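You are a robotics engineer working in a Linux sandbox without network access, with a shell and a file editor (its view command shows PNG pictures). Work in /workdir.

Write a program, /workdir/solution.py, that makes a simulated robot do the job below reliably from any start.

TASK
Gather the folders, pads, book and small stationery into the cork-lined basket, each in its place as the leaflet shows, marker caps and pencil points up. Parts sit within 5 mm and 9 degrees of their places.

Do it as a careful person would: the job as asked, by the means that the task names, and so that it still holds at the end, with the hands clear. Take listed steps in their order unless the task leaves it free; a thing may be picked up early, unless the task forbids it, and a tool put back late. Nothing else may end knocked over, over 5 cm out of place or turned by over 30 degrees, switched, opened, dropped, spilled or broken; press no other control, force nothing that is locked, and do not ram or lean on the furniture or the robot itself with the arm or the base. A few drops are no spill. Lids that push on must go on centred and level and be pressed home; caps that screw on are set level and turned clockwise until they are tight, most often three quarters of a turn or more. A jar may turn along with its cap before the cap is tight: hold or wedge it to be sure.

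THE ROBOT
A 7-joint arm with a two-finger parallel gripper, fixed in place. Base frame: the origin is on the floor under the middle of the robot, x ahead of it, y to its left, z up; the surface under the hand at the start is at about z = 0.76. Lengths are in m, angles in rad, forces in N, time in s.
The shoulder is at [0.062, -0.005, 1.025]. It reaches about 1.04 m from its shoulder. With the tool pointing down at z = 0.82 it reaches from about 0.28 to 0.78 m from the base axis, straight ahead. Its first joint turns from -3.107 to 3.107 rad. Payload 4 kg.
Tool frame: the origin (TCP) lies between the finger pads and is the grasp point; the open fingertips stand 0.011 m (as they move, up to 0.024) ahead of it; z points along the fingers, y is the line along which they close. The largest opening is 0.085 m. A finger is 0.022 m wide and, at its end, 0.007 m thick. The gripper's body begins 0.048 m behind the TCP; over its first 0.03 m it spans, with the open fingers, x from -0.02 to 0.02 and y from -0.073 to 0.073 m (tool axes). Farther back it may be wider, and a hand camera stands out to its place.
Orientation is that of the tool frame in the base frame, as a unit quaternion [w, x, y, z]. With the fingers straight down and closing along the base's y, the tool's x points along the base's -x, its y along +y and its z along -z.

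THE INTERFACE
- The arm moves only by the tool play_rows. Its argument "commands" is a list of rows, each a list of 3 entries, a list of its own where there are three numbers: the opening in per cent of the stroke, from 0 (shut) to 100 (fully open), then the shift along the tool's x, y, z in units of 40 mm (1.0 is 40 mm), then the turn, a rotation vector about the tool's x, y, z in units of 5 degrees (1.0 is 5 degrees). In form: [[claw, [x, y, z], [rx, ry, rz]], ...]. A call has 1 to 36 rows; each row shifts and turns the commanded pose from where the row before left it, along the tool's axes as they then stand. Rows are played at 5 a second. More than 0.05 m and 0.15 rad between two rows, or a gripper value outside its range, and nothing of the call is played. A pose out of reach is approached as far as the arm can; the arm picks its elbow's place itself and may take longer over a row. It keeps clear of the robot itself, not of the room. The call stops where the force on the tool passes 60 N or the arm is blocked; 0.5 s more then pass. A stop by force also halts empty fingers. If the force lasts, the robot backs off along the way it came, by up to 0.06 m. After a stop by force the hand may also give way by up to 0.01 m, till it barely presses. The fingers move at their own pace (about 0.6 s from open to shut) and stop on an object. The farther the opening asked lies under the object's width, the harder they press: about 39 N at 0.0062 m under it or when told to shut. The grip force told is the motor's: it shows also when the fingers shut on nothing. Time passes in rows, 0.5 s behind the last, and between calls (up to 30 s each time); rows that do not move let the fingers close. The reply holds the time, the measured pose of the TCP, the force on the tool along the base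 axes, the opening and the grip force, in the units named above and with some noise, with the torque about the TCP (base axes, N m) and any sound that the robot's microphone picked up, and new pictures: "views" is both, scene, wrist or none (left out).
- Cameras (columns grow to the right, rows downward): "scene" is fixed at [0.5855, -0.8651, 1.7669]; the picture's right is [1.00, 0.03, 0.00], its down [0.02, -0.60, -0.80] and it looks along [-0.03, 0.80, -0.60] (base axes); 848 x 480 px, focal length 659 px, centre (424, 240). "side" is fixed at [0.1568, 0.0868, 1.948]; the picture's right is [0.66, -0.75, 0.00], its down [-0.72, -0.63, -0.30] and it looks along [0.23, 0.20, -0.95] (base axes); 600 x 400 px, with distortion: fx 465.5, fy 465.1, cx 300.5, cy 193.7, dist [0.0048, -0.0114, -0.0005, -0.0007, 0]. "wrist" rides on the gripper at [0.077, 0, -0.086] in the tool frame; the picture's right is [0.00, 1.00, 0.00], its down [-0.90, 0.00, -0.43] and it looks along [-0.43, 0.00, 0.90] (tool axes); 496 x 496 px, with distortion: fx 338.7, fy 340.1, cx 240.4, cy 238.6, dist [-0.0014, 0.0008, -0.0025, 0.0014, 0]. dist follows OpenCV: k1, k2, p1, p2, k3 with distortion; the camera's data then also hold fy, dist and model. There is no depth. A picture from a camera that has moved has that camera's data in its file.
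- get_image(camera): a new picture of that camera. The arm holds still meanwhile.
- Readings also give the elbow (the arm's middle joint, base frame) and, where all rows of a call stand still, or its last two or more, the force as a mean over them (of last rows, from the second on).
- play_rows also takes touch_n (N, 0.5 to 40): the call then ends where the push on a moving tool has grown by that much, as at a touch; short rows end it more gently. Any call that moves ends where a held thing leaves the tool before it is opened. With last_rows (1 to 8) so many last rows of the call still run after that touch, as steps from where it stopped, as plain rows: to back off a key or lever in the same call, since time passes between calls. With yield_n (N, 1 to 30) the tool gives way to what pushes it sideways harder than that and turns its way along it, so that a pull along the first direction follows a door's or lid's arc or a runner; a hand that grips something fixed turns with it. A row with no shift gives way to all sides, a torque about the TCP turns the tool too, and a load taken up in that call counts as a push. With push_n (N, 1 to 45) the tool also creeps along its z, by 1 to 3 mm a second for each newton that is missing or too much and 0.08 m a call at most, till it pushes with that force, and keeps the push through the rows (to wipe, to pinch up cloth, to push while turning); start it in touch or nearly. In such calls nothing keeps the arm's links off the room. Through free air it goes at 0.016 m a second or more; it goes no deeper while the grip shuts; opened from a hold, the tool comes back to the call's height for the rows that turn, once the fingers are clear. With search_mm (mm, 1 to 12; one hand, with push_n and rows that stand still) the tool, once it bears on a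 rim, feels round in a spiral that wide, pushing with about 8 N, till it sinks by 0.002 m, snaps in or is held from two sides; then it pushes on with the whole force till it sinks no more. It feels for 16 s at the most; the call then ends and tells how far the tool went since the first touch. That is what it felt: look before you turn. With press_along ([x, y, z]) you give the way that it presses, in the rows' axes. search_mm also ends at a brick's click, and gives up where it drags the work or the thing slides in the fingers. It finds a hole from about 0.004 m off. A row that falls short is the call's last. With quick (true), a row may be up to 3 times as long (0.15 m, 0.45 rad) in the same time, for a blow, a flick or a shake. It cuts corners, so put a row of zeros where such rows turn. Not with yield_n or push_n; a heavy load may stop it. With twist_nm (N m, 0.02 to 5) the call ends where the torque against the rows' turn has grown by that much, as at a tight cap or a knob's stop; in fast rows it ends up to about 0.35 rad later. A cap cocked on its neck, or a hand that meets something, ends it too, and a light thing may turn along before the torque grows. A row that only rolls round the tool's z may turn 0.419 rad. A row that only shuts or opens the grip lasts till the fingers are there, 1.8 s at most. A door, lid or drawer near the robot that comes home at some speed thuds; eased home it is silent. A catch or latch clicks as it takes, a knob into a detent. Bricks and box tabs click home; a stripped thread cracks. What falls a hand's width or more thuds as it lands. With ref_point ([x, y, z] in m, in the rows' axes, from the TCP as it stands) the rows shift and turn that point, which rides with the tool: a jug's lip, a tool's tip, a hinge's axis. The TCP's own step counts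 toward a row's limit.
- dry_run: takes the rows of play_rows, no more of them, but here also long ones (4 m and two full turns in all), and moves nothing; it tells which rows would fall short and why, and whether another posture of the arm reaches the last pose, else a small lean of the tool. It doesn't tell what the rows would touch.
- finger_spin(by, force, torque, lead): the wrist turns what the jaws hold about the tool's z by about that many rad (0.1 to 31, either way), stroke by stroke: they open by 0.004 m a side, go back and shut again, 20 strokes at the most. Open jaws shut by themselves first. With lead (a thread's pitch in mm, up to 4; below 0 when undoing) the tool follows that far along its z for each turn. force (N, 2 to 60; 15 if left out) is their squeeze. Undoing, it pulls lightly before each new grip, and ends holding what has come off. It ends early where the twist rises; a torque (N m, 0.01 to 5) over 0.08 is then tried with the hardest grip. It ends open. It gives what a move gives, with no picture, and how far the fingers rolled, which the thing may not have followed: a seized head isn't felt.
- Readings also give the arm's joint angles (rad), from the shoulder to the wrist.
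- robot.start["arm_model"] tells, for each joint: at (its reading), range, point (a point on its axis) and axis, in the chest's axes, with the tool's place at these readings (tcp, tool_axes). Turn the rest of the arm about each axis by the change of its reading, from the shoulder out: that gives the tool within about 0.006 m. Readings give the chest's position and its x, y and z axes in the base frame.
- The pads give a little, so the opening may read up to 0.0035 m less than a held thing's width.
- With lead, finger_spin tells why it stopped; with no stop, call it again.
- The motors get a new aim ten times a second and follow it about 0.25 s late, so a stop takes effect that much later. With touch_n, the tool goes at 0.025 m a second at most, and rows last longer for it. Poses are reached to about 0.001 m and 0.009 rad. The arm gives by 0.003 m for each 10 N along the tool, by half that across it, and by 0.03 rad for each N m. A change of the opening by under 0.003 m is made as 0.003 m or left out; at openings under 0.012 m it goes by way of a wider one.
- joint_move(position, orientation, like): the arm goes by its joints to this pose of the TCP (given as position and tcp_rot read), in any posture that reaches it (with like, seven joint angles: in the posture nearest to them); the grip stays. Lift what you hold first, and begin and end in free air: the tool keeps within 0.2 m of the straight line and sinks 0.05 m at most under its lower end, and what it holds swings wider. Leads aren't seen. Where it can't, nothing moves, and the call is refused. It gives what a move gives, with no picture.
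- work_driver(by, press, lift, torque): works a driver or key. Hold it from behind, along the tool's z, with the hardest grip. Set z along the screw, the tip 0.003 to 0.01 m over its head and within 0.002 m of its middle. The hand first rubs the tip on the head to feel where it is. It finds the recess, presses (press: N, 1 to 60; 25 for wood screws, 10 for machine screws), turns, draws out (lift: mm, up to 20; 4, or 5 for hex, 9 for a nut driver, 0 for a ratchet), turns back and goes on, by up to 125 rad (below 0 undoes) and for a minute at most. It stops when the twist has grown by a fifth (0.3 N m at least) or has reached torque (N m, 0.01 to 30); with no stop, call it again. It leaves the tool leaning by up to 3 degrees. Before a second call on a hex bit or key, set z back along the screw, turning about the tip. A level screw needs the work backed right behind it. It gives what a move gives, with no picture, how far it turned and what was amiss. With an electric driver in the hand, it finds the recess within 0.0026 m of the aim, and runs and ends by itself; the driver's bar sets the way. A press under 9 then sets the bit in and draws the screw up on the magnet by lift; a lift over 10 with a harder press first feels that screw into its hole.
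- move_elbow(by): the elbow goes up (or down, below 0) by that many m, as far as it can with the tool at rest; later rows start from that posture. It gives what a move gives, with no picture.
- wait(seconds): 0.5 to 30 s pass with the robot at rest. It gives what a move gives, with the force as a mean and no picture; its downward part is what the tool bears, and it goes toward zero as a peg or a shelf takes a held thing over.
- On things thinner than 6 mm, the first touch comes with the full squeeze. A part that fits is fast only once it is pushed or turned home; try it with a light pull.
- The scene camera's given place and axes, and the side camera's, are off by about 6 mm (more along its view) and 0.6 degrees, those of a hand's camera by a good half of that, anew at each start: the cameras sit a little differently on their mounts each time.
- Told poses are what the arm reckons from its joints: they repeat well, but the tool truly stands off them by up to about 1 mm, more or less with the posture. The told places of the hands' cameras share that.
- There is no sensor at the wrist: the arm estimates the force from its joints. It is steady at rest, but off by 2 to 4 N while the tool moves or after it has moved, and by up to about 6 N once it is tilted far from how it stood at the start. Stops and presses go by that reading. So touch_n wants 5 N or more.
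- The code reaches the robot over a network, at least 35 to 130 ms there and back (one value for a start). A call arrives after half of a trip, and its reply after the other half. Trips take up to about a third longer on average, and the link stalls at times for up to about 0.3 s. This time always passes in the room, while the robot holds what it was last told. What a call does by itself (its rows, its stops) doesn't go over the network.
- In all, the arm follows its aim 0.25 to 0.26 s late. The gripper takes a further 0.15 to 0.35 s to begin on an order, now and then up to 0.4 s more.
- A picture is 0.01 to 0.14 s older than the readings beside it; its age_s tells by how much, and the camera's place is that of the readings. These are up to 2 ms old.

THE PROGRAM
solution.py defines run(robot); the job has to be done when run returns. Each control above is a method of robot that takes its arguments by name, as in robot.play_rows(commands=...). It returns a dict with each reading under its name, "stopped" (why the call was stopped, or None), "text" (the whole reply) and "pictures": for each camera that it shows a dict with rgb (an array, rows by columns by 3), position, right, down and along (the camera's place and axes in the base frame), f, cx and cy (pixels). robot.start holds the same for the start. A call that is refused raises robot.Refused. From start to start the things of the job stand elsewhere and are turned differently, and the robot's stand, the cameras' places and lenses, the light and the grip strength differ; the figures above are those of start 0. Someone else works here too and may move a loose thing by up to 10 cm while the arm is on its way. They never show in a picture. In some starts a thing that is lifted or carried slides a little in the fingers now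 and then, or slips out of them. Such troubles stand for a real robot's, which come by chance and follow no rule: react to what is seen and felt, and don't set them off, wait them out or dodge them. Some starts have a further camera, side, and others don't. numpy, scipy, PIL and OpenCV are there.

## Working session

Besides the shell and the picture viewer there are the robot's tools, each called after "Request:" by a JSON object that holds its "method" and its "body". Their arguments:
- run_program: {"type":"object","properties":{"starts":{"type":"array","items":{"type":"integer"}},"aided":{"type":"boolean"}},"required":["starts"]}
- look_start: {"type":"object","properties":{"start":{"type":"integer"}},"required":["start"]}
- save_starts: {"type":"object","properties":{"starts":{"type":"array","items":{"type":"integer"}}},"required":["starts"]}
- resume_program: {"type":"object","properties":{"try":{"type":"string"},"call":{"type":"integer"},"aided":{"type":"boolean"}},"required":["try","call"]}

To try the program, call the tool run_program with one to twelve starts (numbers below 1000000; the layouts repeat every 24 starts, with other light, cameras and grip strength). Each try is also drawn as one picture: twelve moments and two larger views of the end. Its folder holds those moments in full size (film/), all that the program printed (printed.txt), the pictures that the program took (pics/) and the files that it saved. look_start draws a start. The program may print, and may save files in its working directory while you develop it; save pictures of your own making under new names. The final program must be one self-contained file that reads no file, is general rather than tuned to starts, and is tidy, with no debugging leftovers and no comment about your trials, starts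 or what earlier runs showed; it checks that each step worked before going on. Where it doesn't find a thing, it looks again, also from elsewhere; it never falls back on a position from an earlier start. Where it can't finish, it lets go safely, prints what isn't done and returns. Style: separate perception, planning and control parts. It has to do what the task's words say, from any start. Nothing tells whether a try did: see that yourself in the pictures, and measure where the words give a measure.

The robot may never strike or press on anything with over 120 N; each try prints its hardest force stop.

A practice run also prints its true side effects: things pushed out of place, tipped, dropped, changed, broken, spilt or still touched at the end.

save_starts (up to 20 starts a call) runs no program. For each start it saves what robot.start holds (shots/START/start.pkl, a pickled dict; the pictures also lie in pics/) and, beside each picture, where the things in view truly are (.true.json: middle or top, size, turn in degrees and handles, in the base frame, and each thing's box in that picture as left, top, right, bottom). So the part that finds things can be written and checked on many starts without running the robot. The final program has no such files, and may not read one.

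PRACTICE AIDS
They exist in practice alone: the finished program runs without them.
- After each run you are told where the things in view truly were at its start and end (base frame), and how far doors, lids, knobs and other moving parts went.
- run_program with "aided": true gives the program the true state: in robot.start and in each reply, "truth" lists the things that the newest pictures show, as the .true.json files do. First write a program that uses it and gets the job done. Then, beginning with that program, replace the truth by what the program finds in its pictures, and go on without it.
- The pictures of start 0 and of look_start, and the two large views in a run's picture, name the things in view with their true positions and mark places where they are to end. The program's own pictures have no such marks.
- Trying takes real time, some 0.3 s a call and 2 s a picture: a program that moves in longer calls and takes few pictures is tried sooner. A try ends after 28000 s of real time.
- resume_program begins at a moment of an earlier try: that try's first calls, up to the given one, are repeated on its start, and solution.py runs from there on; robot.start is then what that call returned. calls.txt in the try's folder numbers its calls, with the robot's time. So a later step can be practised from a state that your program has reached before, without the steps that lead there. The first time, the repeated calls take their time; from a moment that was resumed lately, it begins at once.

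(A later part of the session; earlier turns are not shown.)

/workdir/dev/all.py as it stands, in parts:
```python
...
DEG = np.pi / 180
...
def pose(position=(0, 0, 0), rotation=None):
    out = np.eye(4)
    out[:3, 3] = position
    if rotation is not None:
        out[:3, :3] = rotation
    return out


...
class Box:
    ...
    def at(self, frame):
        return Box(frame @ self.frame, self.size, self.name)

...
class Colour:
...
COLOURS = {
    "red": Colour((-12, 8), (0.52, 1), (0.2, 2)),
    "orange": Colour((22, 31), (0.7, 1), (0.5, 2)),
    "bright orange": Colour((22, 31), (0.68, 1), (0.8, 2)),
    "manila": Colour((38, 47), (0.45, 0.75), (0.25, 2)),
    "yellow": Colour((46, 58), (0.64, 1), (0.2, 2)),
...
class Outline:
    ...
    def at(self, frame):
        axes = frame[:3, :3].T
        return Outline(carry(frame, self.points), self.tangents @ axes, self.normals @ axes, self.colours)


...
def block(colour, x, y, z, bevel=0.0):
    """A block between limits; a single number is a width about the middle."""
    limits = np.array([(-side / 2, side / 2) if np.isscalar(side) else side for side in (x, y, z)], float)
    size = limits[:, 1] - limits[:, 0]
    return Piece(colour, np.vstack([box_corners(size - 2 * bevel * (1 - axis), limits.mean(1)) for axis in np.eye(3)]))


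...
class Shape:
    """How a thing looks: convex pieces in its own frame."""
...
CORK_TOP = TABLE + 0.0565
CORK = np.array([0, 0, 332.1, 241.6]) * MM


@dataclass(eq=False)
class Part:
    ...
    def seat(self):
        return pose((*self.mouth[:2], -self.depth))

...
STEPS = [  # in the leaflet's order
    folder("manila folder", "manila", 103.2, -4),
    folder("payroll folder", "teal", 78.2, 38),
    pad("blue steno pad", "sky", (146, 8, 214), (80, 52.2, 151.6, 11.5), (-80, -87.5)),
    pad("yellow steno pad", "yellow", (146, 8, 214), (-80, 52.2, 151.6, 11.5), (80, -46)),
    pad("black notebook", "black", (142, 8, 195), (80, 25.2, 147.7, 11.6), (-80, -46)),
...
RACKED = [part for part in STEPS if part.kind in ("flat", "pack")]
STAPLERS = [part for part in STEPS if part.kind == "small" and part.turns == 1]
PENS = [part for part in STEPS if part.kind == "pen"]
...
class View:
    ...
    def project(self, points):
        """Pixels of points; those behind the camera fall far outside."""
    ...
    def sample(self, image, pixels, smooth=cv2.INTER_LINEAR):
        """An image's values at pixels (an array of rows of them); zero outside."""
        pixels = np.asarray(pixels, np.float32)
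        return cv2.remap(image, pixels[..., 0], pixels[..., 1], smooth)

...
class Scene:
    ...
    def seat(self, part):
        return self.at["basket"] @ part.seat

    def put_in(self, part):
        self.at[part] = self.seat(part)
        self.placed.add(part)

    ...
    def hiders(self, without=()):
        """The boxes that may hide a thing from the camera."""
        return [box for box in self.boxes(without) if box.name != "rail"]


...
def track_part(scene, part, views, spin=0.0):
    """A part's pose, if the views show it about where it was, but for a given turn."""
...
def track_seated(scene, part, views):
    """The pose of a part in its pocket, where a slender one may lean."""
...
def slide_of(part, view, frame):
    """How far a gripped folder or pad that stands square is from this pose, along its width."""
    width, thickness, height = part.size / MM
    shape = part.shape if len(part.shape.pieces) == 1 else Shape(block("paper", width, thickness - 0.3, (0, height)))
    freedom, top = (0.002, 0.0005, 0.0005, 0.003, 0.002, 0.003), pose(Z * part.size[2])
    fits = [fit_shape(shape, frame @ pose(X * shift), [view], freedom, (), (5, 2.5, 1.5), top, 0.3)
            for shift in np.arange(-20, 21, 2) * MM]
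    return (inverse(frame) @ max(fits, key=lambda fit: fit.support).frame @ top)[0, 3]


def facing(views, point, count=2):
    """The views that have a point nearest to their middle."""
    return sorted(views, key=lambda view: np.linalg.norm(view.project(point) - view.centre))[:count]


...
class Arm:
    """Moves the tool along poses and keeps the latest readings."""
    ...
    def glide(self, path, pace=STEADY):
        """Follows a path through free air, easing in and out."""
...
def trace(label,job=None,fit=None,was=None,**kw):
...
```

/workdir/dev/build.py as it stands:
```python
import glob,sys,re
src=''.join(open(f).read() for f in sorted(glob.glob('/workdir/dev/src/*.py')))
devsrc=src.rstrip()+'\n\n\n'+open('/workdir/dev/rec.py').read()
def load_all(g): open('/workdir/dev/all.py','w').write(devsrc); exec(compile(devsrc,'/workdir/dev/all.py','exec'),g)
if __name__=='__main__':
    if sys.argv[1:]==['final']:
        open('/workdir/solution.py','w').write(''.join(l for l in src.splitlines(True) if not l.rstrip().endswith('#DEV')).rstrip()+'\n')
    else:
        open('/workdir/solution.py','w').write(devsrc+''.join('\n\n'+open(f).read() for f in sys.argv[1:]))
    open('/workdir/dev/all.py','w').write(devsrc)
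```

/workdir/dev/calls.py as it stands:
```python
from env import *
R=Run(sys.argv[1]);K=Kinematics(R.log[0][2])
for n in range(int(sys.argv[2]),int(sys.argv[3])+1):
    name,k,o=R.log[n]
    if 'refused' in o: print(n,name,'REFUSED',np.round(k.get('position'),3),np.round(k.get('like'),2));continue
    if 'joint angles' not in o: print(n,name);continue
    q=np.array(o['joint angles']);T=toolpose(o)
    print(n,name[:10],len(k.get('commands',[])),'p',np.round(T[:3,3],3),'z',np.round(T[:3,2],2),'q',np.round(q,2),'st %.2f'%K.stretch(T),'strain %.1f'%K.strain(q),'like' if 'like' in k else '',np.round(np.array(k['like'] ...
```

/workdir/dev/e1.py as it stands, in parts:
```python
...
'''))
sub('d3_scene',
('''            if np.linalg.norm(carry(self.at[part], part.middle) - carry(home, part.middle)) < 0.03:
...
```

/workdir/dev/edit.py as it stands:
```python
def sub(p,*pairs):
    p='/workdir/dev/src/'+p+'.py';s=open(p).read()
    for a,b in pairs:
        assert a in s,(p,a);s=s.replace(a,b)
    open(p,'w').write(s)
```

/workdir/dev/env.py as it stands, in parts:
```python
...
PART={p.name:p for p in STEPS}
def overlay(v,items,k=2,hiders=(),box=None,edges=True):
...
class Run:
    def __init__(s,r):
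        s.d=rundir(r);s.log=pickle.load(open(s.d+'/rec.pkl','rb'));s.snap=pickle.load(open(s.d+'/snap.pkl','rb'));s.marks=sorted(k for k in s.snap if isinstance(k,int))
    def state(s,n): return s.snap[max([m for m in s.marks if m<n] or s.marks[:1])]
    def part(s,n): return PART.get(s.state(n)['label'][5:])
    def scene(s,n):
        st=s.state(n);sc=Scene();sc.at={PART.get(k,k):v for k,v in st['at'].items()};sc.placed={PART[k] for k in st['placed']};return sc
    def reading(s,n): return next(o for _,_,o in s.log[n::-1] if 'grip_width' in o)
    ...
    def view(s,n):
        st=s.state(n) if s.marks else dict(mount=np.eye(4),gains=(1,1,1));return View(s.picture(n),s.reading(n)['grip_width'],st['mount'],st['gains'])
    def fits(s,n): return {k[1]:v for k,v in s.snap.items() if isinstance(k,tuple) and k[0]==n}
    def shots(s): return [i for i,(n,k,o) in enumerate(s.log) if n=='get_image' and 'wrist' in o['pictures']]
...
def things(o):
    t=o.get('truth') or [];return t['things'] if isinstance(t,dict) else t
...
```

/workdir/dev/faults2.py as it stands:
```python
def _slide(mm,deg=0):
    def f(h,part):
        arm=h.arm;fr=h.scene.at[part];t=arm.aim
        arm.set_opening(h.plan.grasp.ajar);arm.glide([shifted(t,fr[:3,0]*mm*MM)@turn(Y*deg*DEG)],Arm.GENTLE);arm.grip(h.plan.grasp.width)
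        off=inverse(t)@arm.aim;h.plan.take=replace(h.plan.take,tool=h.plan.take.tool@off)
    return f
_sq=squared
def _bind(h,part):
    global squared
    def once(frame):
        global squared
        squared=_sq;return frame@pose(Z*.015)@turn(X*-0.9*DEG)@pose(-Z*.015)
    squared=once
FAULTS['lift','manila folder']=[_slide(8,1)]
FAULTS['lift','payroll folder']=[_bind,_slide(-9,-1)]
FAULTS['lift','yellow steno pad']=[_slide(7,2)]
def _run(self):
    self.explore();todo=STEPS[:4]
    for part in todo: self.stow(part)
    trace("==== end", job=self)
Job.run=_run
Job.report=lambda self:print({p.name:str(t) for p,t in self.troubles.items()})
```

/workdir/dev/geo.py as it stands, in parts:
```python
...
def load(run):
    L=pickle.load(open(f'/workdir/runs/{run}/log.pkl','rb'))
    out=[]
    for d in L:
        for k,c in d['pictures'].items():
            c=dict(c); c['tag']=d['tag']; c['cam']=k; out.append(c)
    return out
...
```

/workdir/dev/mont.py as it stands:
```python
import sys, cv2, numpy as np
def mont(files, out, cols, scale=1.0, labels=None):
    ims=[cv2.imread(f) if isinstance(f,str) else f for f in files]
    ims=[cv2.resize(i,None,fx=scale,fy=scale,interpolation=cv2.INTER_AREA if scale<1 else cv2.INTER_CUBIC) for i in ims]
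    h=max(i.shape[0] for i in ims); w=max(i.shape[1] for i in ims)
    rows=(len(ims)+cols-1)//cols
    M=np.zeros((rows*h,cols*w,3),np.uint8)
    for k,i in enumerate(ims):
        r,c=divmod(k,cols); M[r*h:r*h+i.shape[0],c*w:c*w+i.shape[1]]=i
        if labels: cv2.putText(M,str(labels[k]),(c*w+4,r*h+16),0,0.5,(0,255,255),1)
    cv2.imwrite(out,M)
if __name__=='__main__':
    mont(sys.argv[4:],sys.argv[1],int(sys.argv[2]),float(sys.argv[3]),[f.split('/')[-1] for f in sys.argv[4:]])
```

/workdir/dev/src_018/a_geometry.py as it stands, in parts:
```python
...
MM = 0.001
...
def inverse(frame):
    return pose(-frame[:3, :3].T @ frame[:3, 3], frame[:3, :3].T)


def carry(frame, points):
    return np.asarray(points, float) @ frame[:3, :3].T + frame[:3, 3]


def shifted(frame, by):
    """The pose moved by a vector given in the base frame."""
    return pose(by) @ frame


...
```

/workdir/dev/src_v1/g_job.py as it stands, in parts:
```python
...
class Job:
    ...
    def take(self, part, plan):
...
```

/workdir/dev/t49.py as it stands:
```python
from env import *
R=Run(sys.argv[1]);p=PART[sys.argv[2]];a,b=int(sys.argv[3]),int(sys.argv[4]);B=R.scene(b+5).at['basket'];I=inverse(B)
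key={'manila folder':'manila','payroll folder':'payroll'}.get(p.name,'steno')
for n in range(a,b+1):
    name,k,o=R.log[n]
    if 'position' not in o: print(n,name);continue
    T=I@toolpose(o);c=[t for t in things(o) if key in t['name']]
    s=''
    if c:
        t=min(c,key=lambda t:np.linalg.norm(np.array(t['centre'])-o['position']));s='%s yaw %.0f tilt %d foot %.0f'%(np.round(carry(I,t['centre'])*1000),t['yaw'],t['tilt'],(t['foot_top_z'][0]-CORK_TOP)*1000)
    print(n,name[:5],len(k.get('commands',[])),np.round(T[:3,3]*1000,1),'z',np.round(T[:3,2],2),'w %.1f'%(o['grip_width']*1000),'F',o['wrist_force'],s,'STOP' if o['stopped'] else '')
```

```bash
cd /workdir/dev; cat > e3.py <<'E'
from edit import sub
sub('d3_scene',
('''    width, thickness, height = part.size / MM
    shape = part.shape if len(part.shape.pieces) == 1 else Shape(block("paper", width, thickness - 0.3, (0, height)))
''','''    if part in FOLDERS:
        return slide_of_papers(view, frame)
    width, thickness, height = part.size / MM
    shape = Shape(block("paper", width, thickness - 0.3, (0, height)))
'''),
('''def facing(''','''def slide_of_papers(view, frame):
    """The same for a folder, by the corner of the papers in it: they look dark grey from above, pale from the end."""
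    end, outward = np.sign(carry(inverse(frame), view.eye)[0]), np.arange(-45, 30, 0.25) * MM
    lines = [np.outer(end * (PAPERS[0] / 2 + outward), X) + [0, aside * MM, PAPERS[1]] for aside in (-0.4, 0, 0.4)]
    rgb = view.sample(view.rgb, view.project(carry(frame, np.array(lines)))).mean(0) + 20
    step = np.convolve(np.log(rgb.sum(1)), np.repeat([1, 0, -1], [7, 1, 7]), "valid")
    grey = np.convolve(np.clip(5 * rgb.min(1) / rgb.max(1) - 2.6, 0, 1), np.ones(15), "valid")
    return end * outward[7 + np.argmax(step * grey**3)]


def facing('''))
sub('c2_things',
('''STAPLERS = ''','''FOLDERS = [part for part in STEPS if part.name.endswith("folder")]
STAPLERS = '''),
('''CORK = np.array([0, 0, 332.1, 241.6]) * MM
''','''CORK = np.array([0, 0, 332.1, 241.6]) * MM
PAPERS = np.array([297, 211]) * MM  # in a folder
'''))
E
python3 e3.py; cat > t52.py <<'E'
from env import *
for r,n,name,st,c in pickle.load(open('sq.pkl','rb')):
    st=shifted(st,Z*(CORK_TOP-st[2,3]))
    v=Run(r).view(n);s=slide_of(PART[name],v,st);print(r,n,name,'true %.1f got %.1f'%(c[0],s*1000))
E
python3 t52.py; grep -n "def carry" -A6 src/a_geometry.py; python3 calls.py 019_start32 194 201; python3 t49.py 019_start32 "payroll folder" 195 200
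```

```text
011_start0 53 manila folder true 2.1 got 2.8
011_start2 63 manila folder true 1.4 got 0.0
012_start31 52 manila folder true 4.0 got 0.8
019_start32 56 manila folder true -13.5 got -13.2
019_start32 70 manila folder true -36.1 got -35.8
019_start32 84 manila folder true -20.6 got -19.2
019_start32 113 manila folder true -17.7 got -17.2
019_start32 127 manila folder true -15.6 got -15.5
019_start32 141 manila folder true -6.4 got -6.8
019_start32 170 manila folder true -7.1 got -8.0
019_start32 218 payroll folder true 24.0 got -1.8
019_start33 59 manila folder true -11.0 got -12.5
019_start33 73 manila folder true -10.3 got -11.8
019_start33 89 manila folder true -11.7 got -13.8
019_start33 119 manila folder true -8.7 got -9.5
019_start33 213 yellow steno pad true -12.2 got -12.3
63:def carry(frame, points):
64-    return np.asarray(points, float) @ frame[:3, :3].T + frame[:3, 3]
65-
66-
67-def shifted(frame, by):
68-    """The pose moved by a vector given in the base frame."""
69-    return pose(by) @ frame
194 play_rows 4 p [0.167 0.684 1.022] z [ 0.27  0.2  -0.94] q [ 1.41  0.85 -0.38  0.74  0.58  1.41 -0.93] st 0.69 strain 0.4   
195 play_rows 13 p [0.177 0.691 0.989] z [ 0.27  0.2  -0.94] q [ 1.38  0.88 -0.4   0.78  0.61  1.34 -0.96] st 0.68 strain 0.4   
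196 play_rows 2 p [0.177 0.691 0.989] z [ 0.27  0.2  -0.94] q [ 1.38  0.88 -0.4   0.78  0.61  1.34 -0.96] st 0.68 strain 0.4   
197 play_rows 10 p [0.174 0.696 1.028] z [ 0.28  0.19 -0.94] q [ 1.42  0.91 -0.39  0.6   0.61  1.5  -0.88] st 0.70 strain 0.4   
198 get_image
199 play_rows 13 p [0.165 0.659 1.044] z [ 0.33  0.11 -0.94] q [ 1.47  0.85 -0.34  0.65  0.6   1.58 -0.88] st 0.70 strain 0.3   stopped in row 8: the arm was blocked; t
200 get_image
201 play_rows 9 p [0.166 0.656 1.132] z [ 0.33  0.12 -0.94] q [ 1.56  1.   -0.27  0.02  0.63  1.97 -0.63] st 0.74 strain inf   
195 play_ 13 [-444.3   13.4  172.4] z [ 0.05  0.34 -0.94] w 20.5 F [0.3, -0.7, -0.2] [-440.   17.   61.] yaw 42 tilt 2 foot -51 
196 play_ 2 [-444.3   13.4  172.5] z [ 0.05  0.34 -0.94] w 5.9 F [0.3, -1.0, 0.0] [-441.   16.   61.] yaw 42 tilt 2 foot -51 
197 play_ 10 [-449.2   14.4  211.1] z [ 0.06  0.33 -0.94] w 10.9 F [0.1, -0.6, -15.1] [-465.   17.   99.] yaw 43 tilt 9 foot -11 
198 get_image
199 play_ 13 [-430.2  -17.8  227.1] z [ 0.16  0.31 -0.94] w 13.3 F [-0.1, 1.0, -16.2] [-445.  -17.  114.] yaw 44 tilt 10 foot 0 STOP
200 get_image
```

```bash
cd /workdir/dev; cat > e4.py <<'E'
from edit import sub
sub('h_handler',
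('''        arm.glide([tool, shifted(tool, Z * self.plan.take.lift)], Arm.GENTLE)
''','''        with contextlib.suppress(OutOfReach):
            arm.glide([tool, shifted(tool, Z * self.plan.take.lift)], Arm.GENTLE)
'''))
E
python3 e4.py; python3 - <<'E'
s=open('/workdir/dev/faults2.py').read()
s=s.replace("todo=STEPS[:4]","todo=STEPS[:8]").replace("def _run","FAULTS['lift','black notebook']=[_slide(-8,2)]\nFAULTS['lift','red notebook']=[_slide(6,-2)]\nFAULTS['lift','book']=[_slide(-7,2)]\nFAULTS['lift','blue steno pad']=[_slide(-6,0)]\ndef _run").replace("-0.9*DEG","-1.1*DEG")
open('/workdir/dev/faults2.py','w').write(s)
E
cd ..; python3 dev/build.py dev/faults2.py
```

```text
(no output)
```

Request:
{"method": "run_program", "body": {"starts": [32,50,57], "aided": true}}

```text
start 32: the program ran to its end; ended at 756 s after 340 calls; force stops 0; side effects: none; picture: runs/020_start32/film.png
truly, at the start (base frame, m): manila folder middle [0.21, 0.66, 0.878], turned 42.0 degrees; payroll folder middle [0.182, 0.691, 0.878], turned 42.0 degrees; steno pad middle [0.3, 0.68, 0.872], turned 42.0 degrees; steno pad middle [0.21, 0.541, 0.872], turned 42.0 degrees; spiral notebook middle [0.328, 0.649, 0.862], turned 42.0 degrees; spiral notebook middle [0.182, 0.572, 0.862], turned 42.0 degrees; paperback book middle [0.342, 0.605, 0.852], turned 42.0 degrees; battery pack middle [0.231, 0.503, 0.82], turned 42.0 degrees; pencil middle [0.672, 0.14, 0.779], turned -55.0 degrees; pencil middle [0.719, 0.075, 0.779], turned -55.0 degrees; flip chart marker middle [0.696, 0.106, 0.783], turned -55.0 degrees; flip chart marker middle [0.742, 0.041, 0.783], turned -55.0 degrees; flip chart marker middle [0.65, 0.172, 0.783], turned -55.0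 degrees; stapler middle [0.445, 0.15, 0.774], turned 116.0 degrees; stapler middle [0.234, 0.34, 0.774], turned -92.0 degrees; wall charger middle [0.61, -0.045, 0.79], turned 151.0 degrees
truly, at the end (base frame, m): manila folder middle [0.554, 0.441, 0.88], turned -45.0 degrees; payroll folder middle [0.176, 0.7, 0.878], turned 43.0 degrees; steno pad middle [0.461, 0.461, 0.875], turned -45.0 degrees; steno pad middle [0.576, 0.346, 0.875], turned -45.0 degrees; spiral notebook middle [0.444, 0.441, 0.865], turned -45.0 degrees; spiral notebook middle [0.555, 0.329, 0.865], turned -45.0 degrees; paperback book middle [0.408, 0.431, 0.86], turned -45.0 degrees; battery pack middle [0.485, 0.355, 0.843], turned -45.0 degrees; pencil middle [0.672, 0.14, 0.779], turned -55.0 degrees; pencil middle [0.719, 0.075, 0.779], turned -55.0 degrees; flip chart marker middle [0.696, 0.106, 0.783], turned -55.0 degrees; flip chart marker middle [0.742, 0.041, 0.783], turned -55.0 degrees; flip chart marker middle [0.65, 0.172, 0.783], turned -55.0 degrees; stapler middle [0.445, 0.15, 0.774], turned 116.0 degrees; stapler middle [0.234, 0.34, 0.774], turned -92.0 degrees; wall charger middle [0.61, -0.045, 0.79], turned 151.0 degrees
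{'payroll folder': 'it was not found'}

start 50: the program ran to its end; ended at 585 s after 274 calls; force stops 0; side effects: none; picture: runs/020_start50/film.png
truly, at the start (base frame, m): manila folder middle [0.164, 0.581, 0.878], turned 53.0 degrees; payroll folder middle [0.131, 0.607, 0.878], turned 53.0 degrees; steno pad middle [0.249, 0.617, 0.872], turned 53.0 degrees; steno pad middle [0.185, 0.464, 0.872], turned 53.0 degrees; spiral notebook middle [0.282, 0.591, 0.862], turned 53.0 degrees; spiral notebook middle [0.152, 0.49, 0.862], turned 53.0 degrees; paperback book middle [0.303, 0.55, 0.852], turned 53.0 degrees; battery pack middle [0.212, 0.431, 0.82], turned 53.0 degrees; pencil middle [0.672, 0.127, 0.779], turned -46.0 degrees; pencil middle [0.728, 0.07, 0.779], turned -46.0 degrees; flip chart marker middle [0.7, 0.098, 0.783], turned -46.0 degrees; flip chart marker middle [0.756, 0.041, 0.783], turned -46.0 degrees; flip chart marker middle [0.644, 0.155, 0.783], turned -46.0 degrees; stapler middle [0.396, 0.098, 0.774], turned 158.0 degrees; stapler middle [0.249, 0.249, 0.774], turned -106.0 degrees; wall charger middle [0.79, -0.027, 0.79], turned -13.0 degrees
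truly, at the end (base frame, m): manila folder middle [0.52, 0.404, 0.88], turned -45.0 degrees; payroll folder middle [0.027, 0.682, 0.785], turned 54.0 degrees; steno pad middle [0.428, 0.424, 0.875], turned -45.0 degrees; steno pad middle [0.542, 0.311, 0.875], turned -45.0 degrees; spiral notebook middle [0.408, 0.405, 0.865], turned -45.0 degrees; spiral notebook middle [0.52, 0.294, 0.865], turned -45.0 degrees; paperback book middle [0.372, 0.396, 0.86], turned -45.0 degrees; battery pack middle [0.449, 0.321, 0.843], turned -46.0 degrees; pencil middle [0.672, 0.127, 0.779], turned -46.0 degrees; pencil middle [0.728, 0.07, 0.779], turned -46.0 degrees; flip chart marker middle [0.7, 0.098, 0.783], turned -46.0 degrees; flip chart marker middle [0.756, 0.041, 0.783], turned -46.0 degrees; flip chart marker middle [0.644, 0.155, 0.783], turned -46.0 degrees; stapler middle [0.396, 0.098, 0.774], turned 158.0 degrees; stapler middle [0.249, 0.249, 0.774], turned -106.0 degrees; wall charger middle [0.79, -0.027, 0.79], turned -13.0 degrees
{'payroll folder': 'it was not found'}

start 57: the program ran to its end; ended at 619 s after 272 calls; force stops 0; side effects: none; picture: runs/020_start57/film.png
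truly, at the start (base frame, m): manila folder middle [0.169, 0.637, 0.878], turned 44.0 degrees; payroll folder middle [0.14, 0.667, 0.878], turned 44.0 degrees; steno pad middle [0.259, 0.659, 0.872], turned 44.0 degrees; steno pad middle [0.172, 0.518, 0.872], turned 44.0 degrees; spiral notebook middle [0.288, 0.629, 0.862], turned 44.0 degrees; spiral notebook middle [0.143, 0.549, 0.862], turned 44.0 degrees; paperback book middle [0.302, 0.585, 0.852], turned 44.0 degrees; battery pack middle [0.194, 0.481, 0.82], turned 44.0 degrees; pencil middle [0.669, 0.215, 0.779], turned -45.0 degrees; pencil middle [0.725, 0.159, 0.779], turned -45.0 degrees; flip chart marker middle [0.698, 0.186, 0.783], turned -45.0 degrees; flip chart marker middle [0.754, 0.13, 0.783], turned -45.0 degrees; flip chart marker middle [0.641, 0.243, 0.783], turned -45.0 degrees; stapler middle [0.543, 0.146, 0.774], turned 143.0 degrees; stapler middle [0.278, 0.322, 0.774], turned -67.0 degrees; wall charger middle [0.828, 0.093, 0.79], turned -179.0 degrees
truly, at the end (base frame, m): manila folder middle [0.519, 0.476, 0.88], turned -45.0 degrees; payroll folder middle [0.061, 0.751, 0.784], turned 44.0 degrees; steno pad middle [0.426, 0.497, 0.875], turned -45.0 degrees; steno pad middle [0.541, 0.382, 0.875], turned -45.0 degrees; spiral notebook middle [0.408, 0.475, 0.865], turned -45.0 degrees; spiral notebook middle [0.52, 0.366, 0.865], turned -45.0 degrees; paperback book middle [0.37, 0.468, 0.86], turned -45.0 degrees; battery pack middle [0.449, 0.391, 0.843], turned -45.0 degrees; pencil middle [0.669, 0.215, 0.779], turned -45.0 degrees; pencil middle [0.725, 0.159, 0.779], turned -45.0 degrees; flip chart marker middle [0.698, 0.186, 0.783], turned -45.0 degrees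; flip chart marker middle [0.754, 0.13, 0.783], turned -45.0 degrees; flip chart marker middle [0.641, 0.243, 0.783], turned -45.0 degrees; stapler middle [0.543, 0.146, 0.774], turned 143.0 degrees; stapler middle [0.278, 0.322, 0.774], turned -67.0 degrees; wall charger middle [0.828, 0.093, 0.79], turned -179.0 degrees
{'payroll folder': 'it was not found'}
```

```bash
cd /workdir; for r in 32 50 57; do echo == $r; awk '/==== manila/{f=1} f' runs/020_start$r/trace.txt | grep -v "track\|near\|basket sup\|seated\|plan\|grip\|fault\|STOP\|inspect" | sed 's/aside 0.0 0.0 0.0//; s/wall.*//' | cut -c1-90 | head -48 | paste -sd'|' ; done; cd dev; for r in 50 57; do n=$(grep "fault lift" ../runs/020_start$r/trace.txt | sed -n 2p | awk '{print $1}'); python3 t49.py 020_start$r "payroll folder" $n $((n+5)); done
```

```text
== 32
  28 ==== manila folder t=61 |  48 insert  sunk 3.2 of 48.2 stopped True|  52 stand short 2.3|  56 NOTE squared slide -11.0|  63 insert  sunk 48.7 of 48.2 stopped False|  73 ==== payroll folder t=179 |  86 TROUBLE why the arm fell short of its path|  87 ==== payroll folder t=209 |  92 rack sup 0.35 n 709 d -10.0 17.6 -0.1 r 0.0 -0.0 0.5|  92 payroll folder sup 0.19 n 152 d 0.0 0.3 0.0 r -0.2 0.0 2.3|  92 payroll folder sup 0.00 n 0 d -601.6 -355.5 -777.8 r 1.9 0.7 -42.5|  94 rack sup 0.49 n 1106 d 0.2 17.5 -0.1 r 0.0 -0.0 0.6|  94 payroll folder sup 0.16 n 211 d 0.2 -2.2 0.0 r 1.5 0.0 -0.3|  94 payroll folder sup 0.00 n 0 d -605.8 -366.3 -778.1 r 1.9 0.7 -43.1|  96 rack sup 0.46 n 1312 d 0.6 0.0 0.0 r 0.0 -0.0 -0.0|  96 payroll folder sup 0.22 n 255 d 1.3 -2.1 0.0 r 1.8 0.0 -0.0|  96 payroll folder sup 0.00 n 0 d -605.8 -366.3 -778.1 r 1.9 0.7 -43.1|  96 TROUBLE why it was not found|  97 ==== blue steno pad t=222 | 116 insert  sunk 47.6 of 48.2 stopped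 False| 119 ==== yellow steno pad t=269 | 138 insert  sunk -9.7 of 48.2 stopped True| 142 stand short 13.0| 146 NOTE squared slide -6.7| 152 insert  sunk 4.5 of 48.2 stopped True| 156 stand short 0.7| 160 NOTE squared slide -7.2| 166 insert  sunk 46.2 of 48.2 stopped False| 169 ==== black notebook t=378 | 189 insert  sunk 29.3 of 30.2 stopped False| 204 NOTE nudge part black notebook met True at -0.5| 221 NOTE nudge part black notebook met True at -0.5| 238 NOTE nudge part black notebook met True at -0.3| 251 ==== red notebook t=573 | 264 TROUBLE why it slipped from the fingers| 265 ==== red notebook t=597 | 267 TROUBLE why the arm fell short of its path| 268 ==== red notebook t=600 | 274 rack sup 0.45 n 438 d 2.5 0.4 0.0 r -0.0 -0.0 -0.1| 274 red notebook sup 0.68 n 176 d 0.1 0.6 -0.0 r 0.0 0.0 0.1| 291 insert  sunk 29.9 of 30.2 stopped False| 294 ==== battery pack t=653 | 312 insert  sunk 25.8 of 28.2 stopped False| 315 ==== book t=698 | 337 insert  sunk 27.8 of 28.2 stopped False| 340 ==== end t=756 
== 50
  28 ==== manila folder t=63 |  48 insert  sunk 3.5 of 48.2 stopped True|  52 stand short 2.4|  56 NOTE squared slide -11.5|  62 insert  sunk 46.7 of 48.2 stopped False|  65 ==== payroll folder t=155 |  77 TROUBLE why it binds in the rack|  78 ==== payroll folder t=178 |  84 rack sup 0.38 n 755 d 1.5 48.9 -0.0 r 0.0 -0.0 1.6|  84 payroll folder sup 0.10 n 153 d 0.0 0.2 -0.0 r 0.5 -0.0 -0.7|  84 payroll folder sup 0.00 n 0 d -561.5 -228.6 -773.8 r 1.9 1.0 -53.1|  86 rack sup 0.45 n 1287 d 0.8 49.4 -0.0 r 0.0 -0.0 1.5|  86 payroll folder sup 0.07 n 158 d -0.1 0.5 0.0 r -0.2 -0.0 -0.8|  86 payroll folder sup 0.00 n 0 d -569.5 -263.0 -775.1 r 1.9 1.0 -54.6|  88 rack sup 0.43 n 1470 d 0.1 -0.0 -0.0 r -0.0 -0.0 -0.0|  88 payroll folder sup 0.12 n 252 d -0.1 0.8 0.0 r -2.2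 -0.0 -0.1|  88 payroll folder sup 0.00 n 0 d -569.5 -263.0 -775.1 r 1.9 1.0 -54.6|  88 TROUBLE why it was not found|  89 ==== blue steno pad t=193 | 108 insert  sunk 0.5 of 48.2 stopped True| 112 stand short 1.8| 116 NOTE squared slide 4.3| 122 insert  sunk 49.4 of 48.2 stopped False| 125 ==== yellow steno pad t=262 | 145 insert  sunk 1.0 of 48.2 stopped True| 149 stand short 3.1| 153 NOTE squared slide -19.0| 159 insert  sunk 0.7 of 48.2 stopped True| 163 stand short 0.0| 167 NOTE squared slide 2.1| 173 insert  sunk 48.4 of 48.2 stopped False| 176 ==== black notebook t=364 | 196 insert  sunk 29.7 of 30.2 stopped False| 199 ==== red notebook t=411 | 218 insert  sunk 29.8 of 30.2 stopped False| 221 ==== battery pack t=460 | 238 insert aside 0.0 0.0 -0.0 sunk 26.8 of 28.2 stopped False| 241 ==== book t=502 | 263 insert  sunk 31.2 of 31.2 stopped False| 274 ==== end t=585 
== 57
  28 ==== manila folder t=64 |  50 stand short 26.3|  54 NOTE squared slide -19.8|  61 insert  sunk 47.4 of 48.2 stopped False|  72 ==== payroll folder t=195 |  84 TROUBLE why it binds in the rack|  85 ==== payroll folder t=222 |  90 rack sup 0.39 n 815 d -26.2 28.6 -0.0 r 0.0 -0.0 0.5|  90 payroll folder sup 0.02 n 168 d 0.0 0.2 -0.0 r -0.2 0.0 0.3|  90 payroll folder sup 0.00 n 0 d -575.8 -350.9 -779.0 r 2.1 0.8 -43.8|  92 rack sup 0.43 n 1309 d -26.3 28.7 -0.0 r 0.0 -0.0 0.5|  92 payroll folder sup 0.02 n 227 d -0.1 0.4 -0.0 r -0.1 0.0 0.3|  92 payroll folder sup 0.00 n 0 d -575.8 -350.9 -779.0 r 2.1 0.8 -43.8|  95 rack sup 0.40 n 1405 d 0.3 28.9 -0.0 r 0.0 -0.0 0.5|  95 payroll folder sup 0.02 n 304 d -0.1 0.3 -0.0 r -0.1 -0.0 0.5|  95 payroll folder sup 0.00 n 0 d -575.8 -350.9 -779.0 r 2.1 0.8 -43.8|  95 TROUBLE why it was not found|  96 ==== blue steno pad t=237 | 100 TROUBLE why it is not where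 it was| 101 ==== blue steno pad t=244 | 106 rack sup 0.56 n 830 d -12.0 29.0 -0.0 r 0.0 -0.0 0.5| 106 blue steno pad sup 0.65 n 210 d 0.1 0.1 -0.1 r 0.1 0.0 -0.1| 125 insert  sunk 47.5 of 48.2 stopped False| 128 ==== yellow steno pad t=296 | 147 insert  sunk -3.1 of 48.2 stopped True| 151 stand short 4.0| 155 NOTE squared slide -18.2| 161 insert  sunk 47.2 of 48.2 stopped False| 164 ==== black notebook t=377 | 184 insert  sunk 30.1 of 30.2 stopped False| 195 ==== red notebook t=448 | 215 insert  sunk 30.0 of 30.2 stopped False| 218 ==== battery pack t=498 | 236 insert aside 0.0 0.0 -0.0 sunk 27.6 of 28.2 stopped False| 239 ==== book t=539 | 261 insert  sunk 31.0 of 31.2 stopped False| 272 ==== end t=618 
73 play_ 2 [-420.   -31.   173.7] z [ 0.01  0.18 -0.98] w 6.0 F [-1.4, 0.1, 0.6] [-417.  -27.   62.] yaw 53 tilt 2 foot -51 
74 play_ 11 [-424.9  -31.3  218.4] z [ 0.02  0.18 -0.98] w 11.6 F [-0.8, -0.9, -12.8] [-445.  -30.  107.] yaw 54 tilt 12 foot -4 
75 play_ 16 [-425.2  -31.8  206.9] z [ 0.04  0.19 -0.98] w 6.0 F [-0.9, 0.1, 0.5] [-419.  -27.   92.] yaw 53 tilt 3 foot -21 STOP
76 play_ 2 [-424.1  -31.8  207. ] z [ 0.03  0.18 -0.98] w 20.0 F [-1.4, -0.8, 0.4] [-422.  -26.   91.] yaw 53 tilt 5 foot -21 
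77 play_ 10 [-420.6  -44.1  246.8] z [ 0.    0.17 -0.99] w 20.0 F [-0.3, -0.5, 0.0] [-543.  -46.  -31.] yaw 54 tilt 102 foot -56 
78 get_image
80 play_ 2 [-406.1  -20.4  173.3] z [ 0.04  0.34 -0.94] w 6.1 F [1.1, -1.5, 2.6] [-403.  -29.   62.] yaw 44 tilt 2 foot -51 
81 play_ 11 [-409.3  -20.2  218. ] z [ 0.06  0.34 -0.94] w 11.5 F [1.4, -2.4, -13.7] [-428.  -27.  107.] yaw 45 tilt 11 foot -5 
82 play_ 16 [-409.2  -20.2  209.3] z [ 0.09  0.34 -0.93] w 6.1 F [1.4, -0.9, -0.3] [-399.  -29.   95.] yaw 44 tilt 5 foot -18 STOP
83 play_ 2 [-410.5  -20.   207.3] z [ 0.06  0.34 -0.94] w 20.2 F [0.7, -3.5, 1.8] [-403.  -27.   91.] yaw 44 tilt 7 foot -21 
84 play_ 10 [-410.3  -46.1  237.5] z [ 0.01  0.35 -0.94] w 20.2 F [1.9, 0.6, -0.2] [-517.  -26.  -32.] yaw 44 tilt 101 foot -56 
85 get_image
```

```bash
cd /workdir/dev; cat > t53.py <<'E'
from env import *
rows={}
for d in sorted(sum([glob.glob(f'/workdir/runs/{a}*') for a in sys.argv[1:]],[])):
    if not os.path.exists(d+'/trace.txt') or d.endswith('018_start105'): continue
    cur=None
    for l in open(d+'/trace.txt'):
        if '====' in l: cur=l.split('==== ')[1].split(' t=')[0];first=cur not in rows.setdefault('_'+d,[]);rows['_'+d].append(cur)
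        w=l.split()
        if len(w)>3 and w[1] in('track','near') and first: rows.setdefault((cur,w[1]),[]).append(float(w[3]))
for p in STEPS:
    print('%-17s'%p.name,*['%s %s'%(k,np.round(np.percentile(rows[p.name,k],[0,10,25,50]),2)) for k in('track','near')],np.sort(rows[p.name,'track'])[:5])
R=Run('020_start32');p=PART['payroll folder'];S=[n for n in R.shots() if 87<n<=94];V=[R.view(n) for n in S]
f=R.fits(94)['payroll folder'][0];print(f,[t for t in things(R.reading(94)) if 'payroll' in t['name']])
ims=[overlay(v,[(p.shape,f)],2,R.scene(98).hiders([p]),box=(carry(f,Z*.18),190)) for v in V[:2]]
cv2.imwrite('/tmp/a.png',np.hstack(ims))
E
python3 t53.py 015 017 018; sed -n 10,42p src/c1_shapes.py
```

```text
manila folder     track [0.69 0.72 0.78 0.84] near [0.7  0.8  0.84 0.91] [0.69 0.72 0.72 0.72 0.74]
payroll folder    track [0.27 0.41 0.45 0.51] near [0.38 0.47 0.55 0.6 ] [0.27 0.4  0.4  0.41 0.43]
blue steno pad    track [0.61 0.63 0.65 0.68] near [0.53 0.55 0.58 0.6 ] [0.61 0.61 0.63 0.63 0.64]
yellow steno pad  track [0.6  0.68 0.71 0.73] near [0.49 0.5  0.54 0.57] [0.6  0.63 0.67 0.68 0.68]
black notebook    track [0.55 0.56 0.57 0.6 ] near [0.51 0.52 0.55 0.6 ] [0.55 0.55 0.56 0.56 0.56]
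red notebook      track [0.51 0.52 0.55 0.59] near [0.51 0.55 0.56 0.58] [0.51 0.51 0.52 0.52 0.54]
battery pack      track [0.38 0.47 0.55 0.64] near [0.3  0.41 0.51 0.59] [0.38 0.46 0.46 0.46 0.52]
book              track [0.54 0.58 0.61 0.64] near [0.52 0.57 0.67 0.7 ] [0.54 0.56 0.57 0.58 0.59]
left pencil       track [0.79 0.81 0.84 0.86] near [0.69 0.74 0.77 0.83] [0.79 0.79 0.79 0.81 0.82]
right pencil      track [0.59 0.64 0.72 0.82] near [0.61 0.63 0.7  0.75] [0.59 0.62 0.63 0.64 0.68]
red marker        track [0.75 0.78 0.82 0.86] near [0.63 0.73 0.78 0.81] [0.75 0.76 0.77 0.78 0.79]
green marker      track [0.74 0.81 0.83 0.86] near [0.69 0.75 0.81 0.82] [0.74 0.79 0.81 0.81 0.82]
blue marker       track [0.72 0.77 0.82 0.84] near [0.62 0.72 0.75 0.78] [0.72 0.76 0.77 0.77 0.77]
yellow stapler    track [0.78 0.8  0.83 0.88] near [0.12 0.74 0.77 0.82] [0.78 0.78 0.8  0.8  0.81]
red stapler       track [0.81 0.84 0.86 0.88] near [0.04 0.72 0.79 0.83] [0.81 0.82 0.82 0.84 0.85]
teal charger      track [0.   0.67 0.74 0.84] near [0.64 0.68 0.76 0.84] [0.   0.62 0.66 0.67 0.68]
grey charger      track [0.64 0.71 0.75 0.78] near [0.49 0.7  0.72 0.77] [0.64 0.68 0.69 0.71 0.71]
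glue stick        track [0.52 0.62 0.71 0.77] near [0.52 0.62 0.67 0.74] [0.52 0.54 0.54 0.61 0.68]
pink cube         track [0.8  0.88 0.96 0.98] near [0.   0.83 0.9  0.98] [0.8  0.83 0.86 0.88 0.91]
staple box        track [0.85 0.87 0.93 0.96] near [0.01 0.86 0.94 0.97] [0.85 0.86 0.87 0.87 0.88]
[[1. 0. 0. 0.]
 [0. 1. 0. 0.]
 [0. 0. 1. 0.]
 [0. 0. 0. 1.]] [{'name': 'payroll folder', 'centre': [0.176, 0.701, 0.878], 'size': [0.305, 0.006, 0.225], 'yaw': 43.0, 'tilt': 2, 'foot_top_z': [0.765, 0.99]}]
    value: tuple

    def likeness(self, hsv):
        def band(x, limits, softness):
            return np.clip(1 + np.minimum(x - limits[0], limits[1] - x) / softness, 0, 1)

        middle = np.mean(self.hue)
        hue = (hsv[..., 0] - middle + 180) % 360 - 180 + middle
        return band(hue, self.hue, 6) * band(hsv[..., 1], self.saturation, 0.1) * band(hsv[..., 2], self.value, 0.1)


COLOURS = {
    "red": Colour((-12, 8), (0.52, 1), (0.2, 2)),
    "orange": Colour((22, 31), (0.7, 1), (0.5, 2)),
    "bright orange": Colour((22, 31), (0.68, 1), (0.8, 2)),
    "manila": Colour((38, 47), (0.45, 0.75), (0.25, 2)),
    "yellow": Colour((46, 58), (0.64, 1), (0.2, 2)),
    "green": Colour((115, 150), (0.35, 1), (0.2, 2)),
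    "glossy green": Colour((52, 150), (0.3, 1), (0.14, 2)),  # mirrors the cork when seen lengthwise
    "teal": Colour((158, 186), (0.42, 1), (0.15, 2)),
    "sky": Colour((198, 213), (0.5, 1), (0.18, 2)),
    "blue": Colour((213, 232), (0.47, 0.85), (0.26, 2)),
    "purple": Colour((275, 315), (0.35, 1), (0.1, 0.8)),
    "pink": Colour((320, 355), (0.24, 0.48), (0.4, 2)),
    "eraser": Colour((-2, 12), (0.36, 0.56), (0.5, 2)),
    "wood": Colour((33, 44), (0.3, 0.5), (0.6, 2)),
    "white": Colour((0, 360), (0, 0.22), (0.55, 2)),
    "paper": Colour((0, 360), (0, 0.16), (0.42, 2)),
    "card": Colour((50, 170), (0, 0.36), (0.3, 2)),
    "grey": Colour((0, 360), (0, 0.15), (0.3, 0.8)),
    "black": Colour((0, 360), (0, 1), (0, 0.17)),
}
CORK_RGB = np.array([172.0, 132.0, 83.0])
```

View /tmp/a.png

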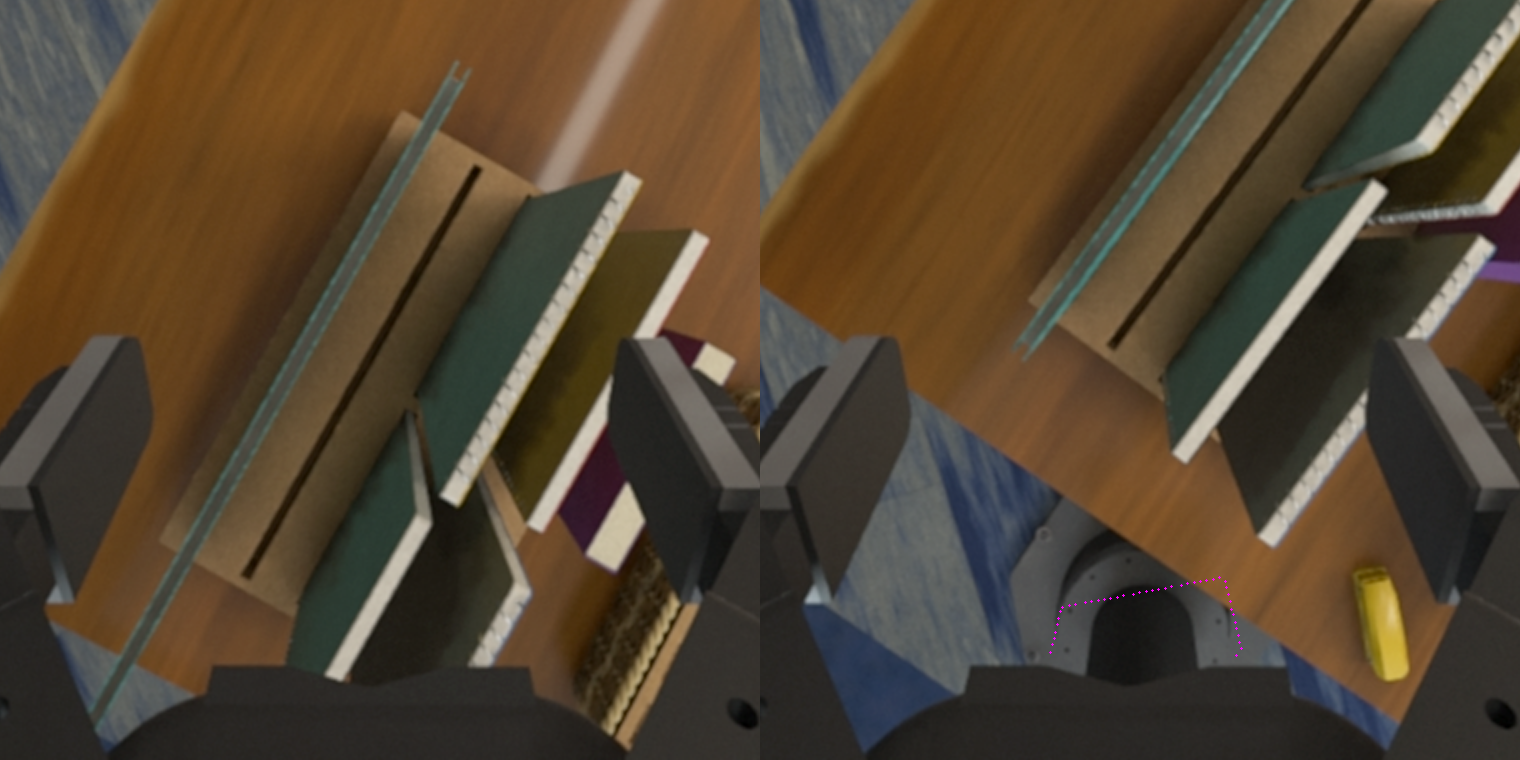

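```bash
cd /workdir/dev; cat > t54.py <<'E'
from env import *
p=PART['payroll folder'];D=[]
for d in sorted(sum([glob.glob(f'/workdir/runs/{a}*') for a in ('017','018','019','020')],[])):
    if not os.path.exists(d+'/snap.pkl'): continue
    R=Run(d.split('/')[-1]);m=[k for k in R.marks if R.snap[k]['label']=='==== payroll folder']
    if not m: continue
    S=[n for n in R.shots() if n>m[0]][:2];sc=R.scene(m[0]+1)
    D.append((d[-11:],sc,[[R.view(n)] for n in S[:1]],'t'))
    if d.endswith('020_start32'):
        sc=R.scene(98);sc.at[p]=sc.at['rack']@p.home;S=[n for n in R.shots() if 87<n<=96];D.append((d[-11:],sc,[[R.view(n) for n in S[:k]] for k in (2,3,4)],'f'))
    L=[l.split() for l in open(d+'/trace.txt') if ' seated ' in l and 'payroll' in l]
    for l in L[:2]:
        n=int(l[0])
        if R.log[n][0]=='get_image':
            sc=R.scene(n);sc.put_in(p);D.append((d[-11:],sc,[[R.view(n)]],'s'))
base=None
for c in [Colour((158,186),(0.42,1),(0.15,2)),Colour((150,190),(0.25,1),(0.15,2)),Colour((110,190),(0.18,1),(0.15,2)),Colour((70,190),(0.12,1),(0.15,2))]:
    COLOURS['teal']=c;out={'t':[],'f':[],'s':[]};neg=[]
    for name,sc,VV,k in D:
        for V in VV:
            for v in V: v.maps.pop('teal',None)
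            f=track_seated(sc,p,V) if k=='s' else track_part(sc,p,V)
            ref=sc.seat(p) if k=='s' else sc.at[p]
            out[k].append((f.support,carry(inverse(ref)@f.frame,Z*.225)[1]*1000))
            if k=='t':
                old=sc.at[p];sc.at[p]=old@pose(Y*0.022);neg.append(track_part(sc,p,V).support);sc.at[p]=old
    out={k:np.array(v) for k,v in out.items()};base=base or out
    print(c.hue,c.saturation,'neg max %.2f'%max(neg))
    for k,v in out.items(): print('  ',k,np.round(np.percentile(v[:,0],[0,10,25,50]),2),'top sd %.1f'%v[:,1].std(),'change max %.1f'%abs(v[:,1]-base[k][:,1]).max(),np.round(v[:,1],1) if k=='f' else '')
E
python3 t54.py
```

```text
(158, 186) (0.42, 1) neg max 0.34
   t [0.27 0.38 0.41 0.5 ] top sd 0.7 change max 0.0 
   f [0.15 0.15 0.16 0.16] top sd 1.0 change max 0.0 [-6.7 -8.3 -9.2]
   s [0.45 0.65 0.83 0.93] top sd 3.3 change max 0.0 
(150, 190) (0.25, 1) neg max 0.42
   t [0.55 0.63 0.71 0.76] top sd 0.5 change max 2.3 
   f [0.19 0.19 0.2  0.22] top sd 0.4 change max 1.6 [-8.3 -8.6 -9.3]
   s [0.66 0.84 0.86 0.93] top sd 3.3 change max 0.3 
(110, 190) (0.18, 1) neg max 0.73
   t [0.69 0.77 0.79 0.82] top sd 0.4 change max 2.3 
   f [0.26 0.34 0.46 0.65] top sd 1.7 change max 5.3 [-10.1 -13.6 -13.6]
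   s [0.8  0.86 0.89 0.93] top sd 3.3 change max 1.6 
(70, 190) (0.12, 1) neg max 0.41
   t [0.69 0.76 0.79 0.82] top sd 0.5 change max 3.1 
   f [0.23 0.24 0.26 0.28] top sd 0.5 change max 1.5 [-8.2 -8.9 -9.4]
   s [0.8  0.85 0.89 0.92] top sd 3.3 change max 1.5 
```

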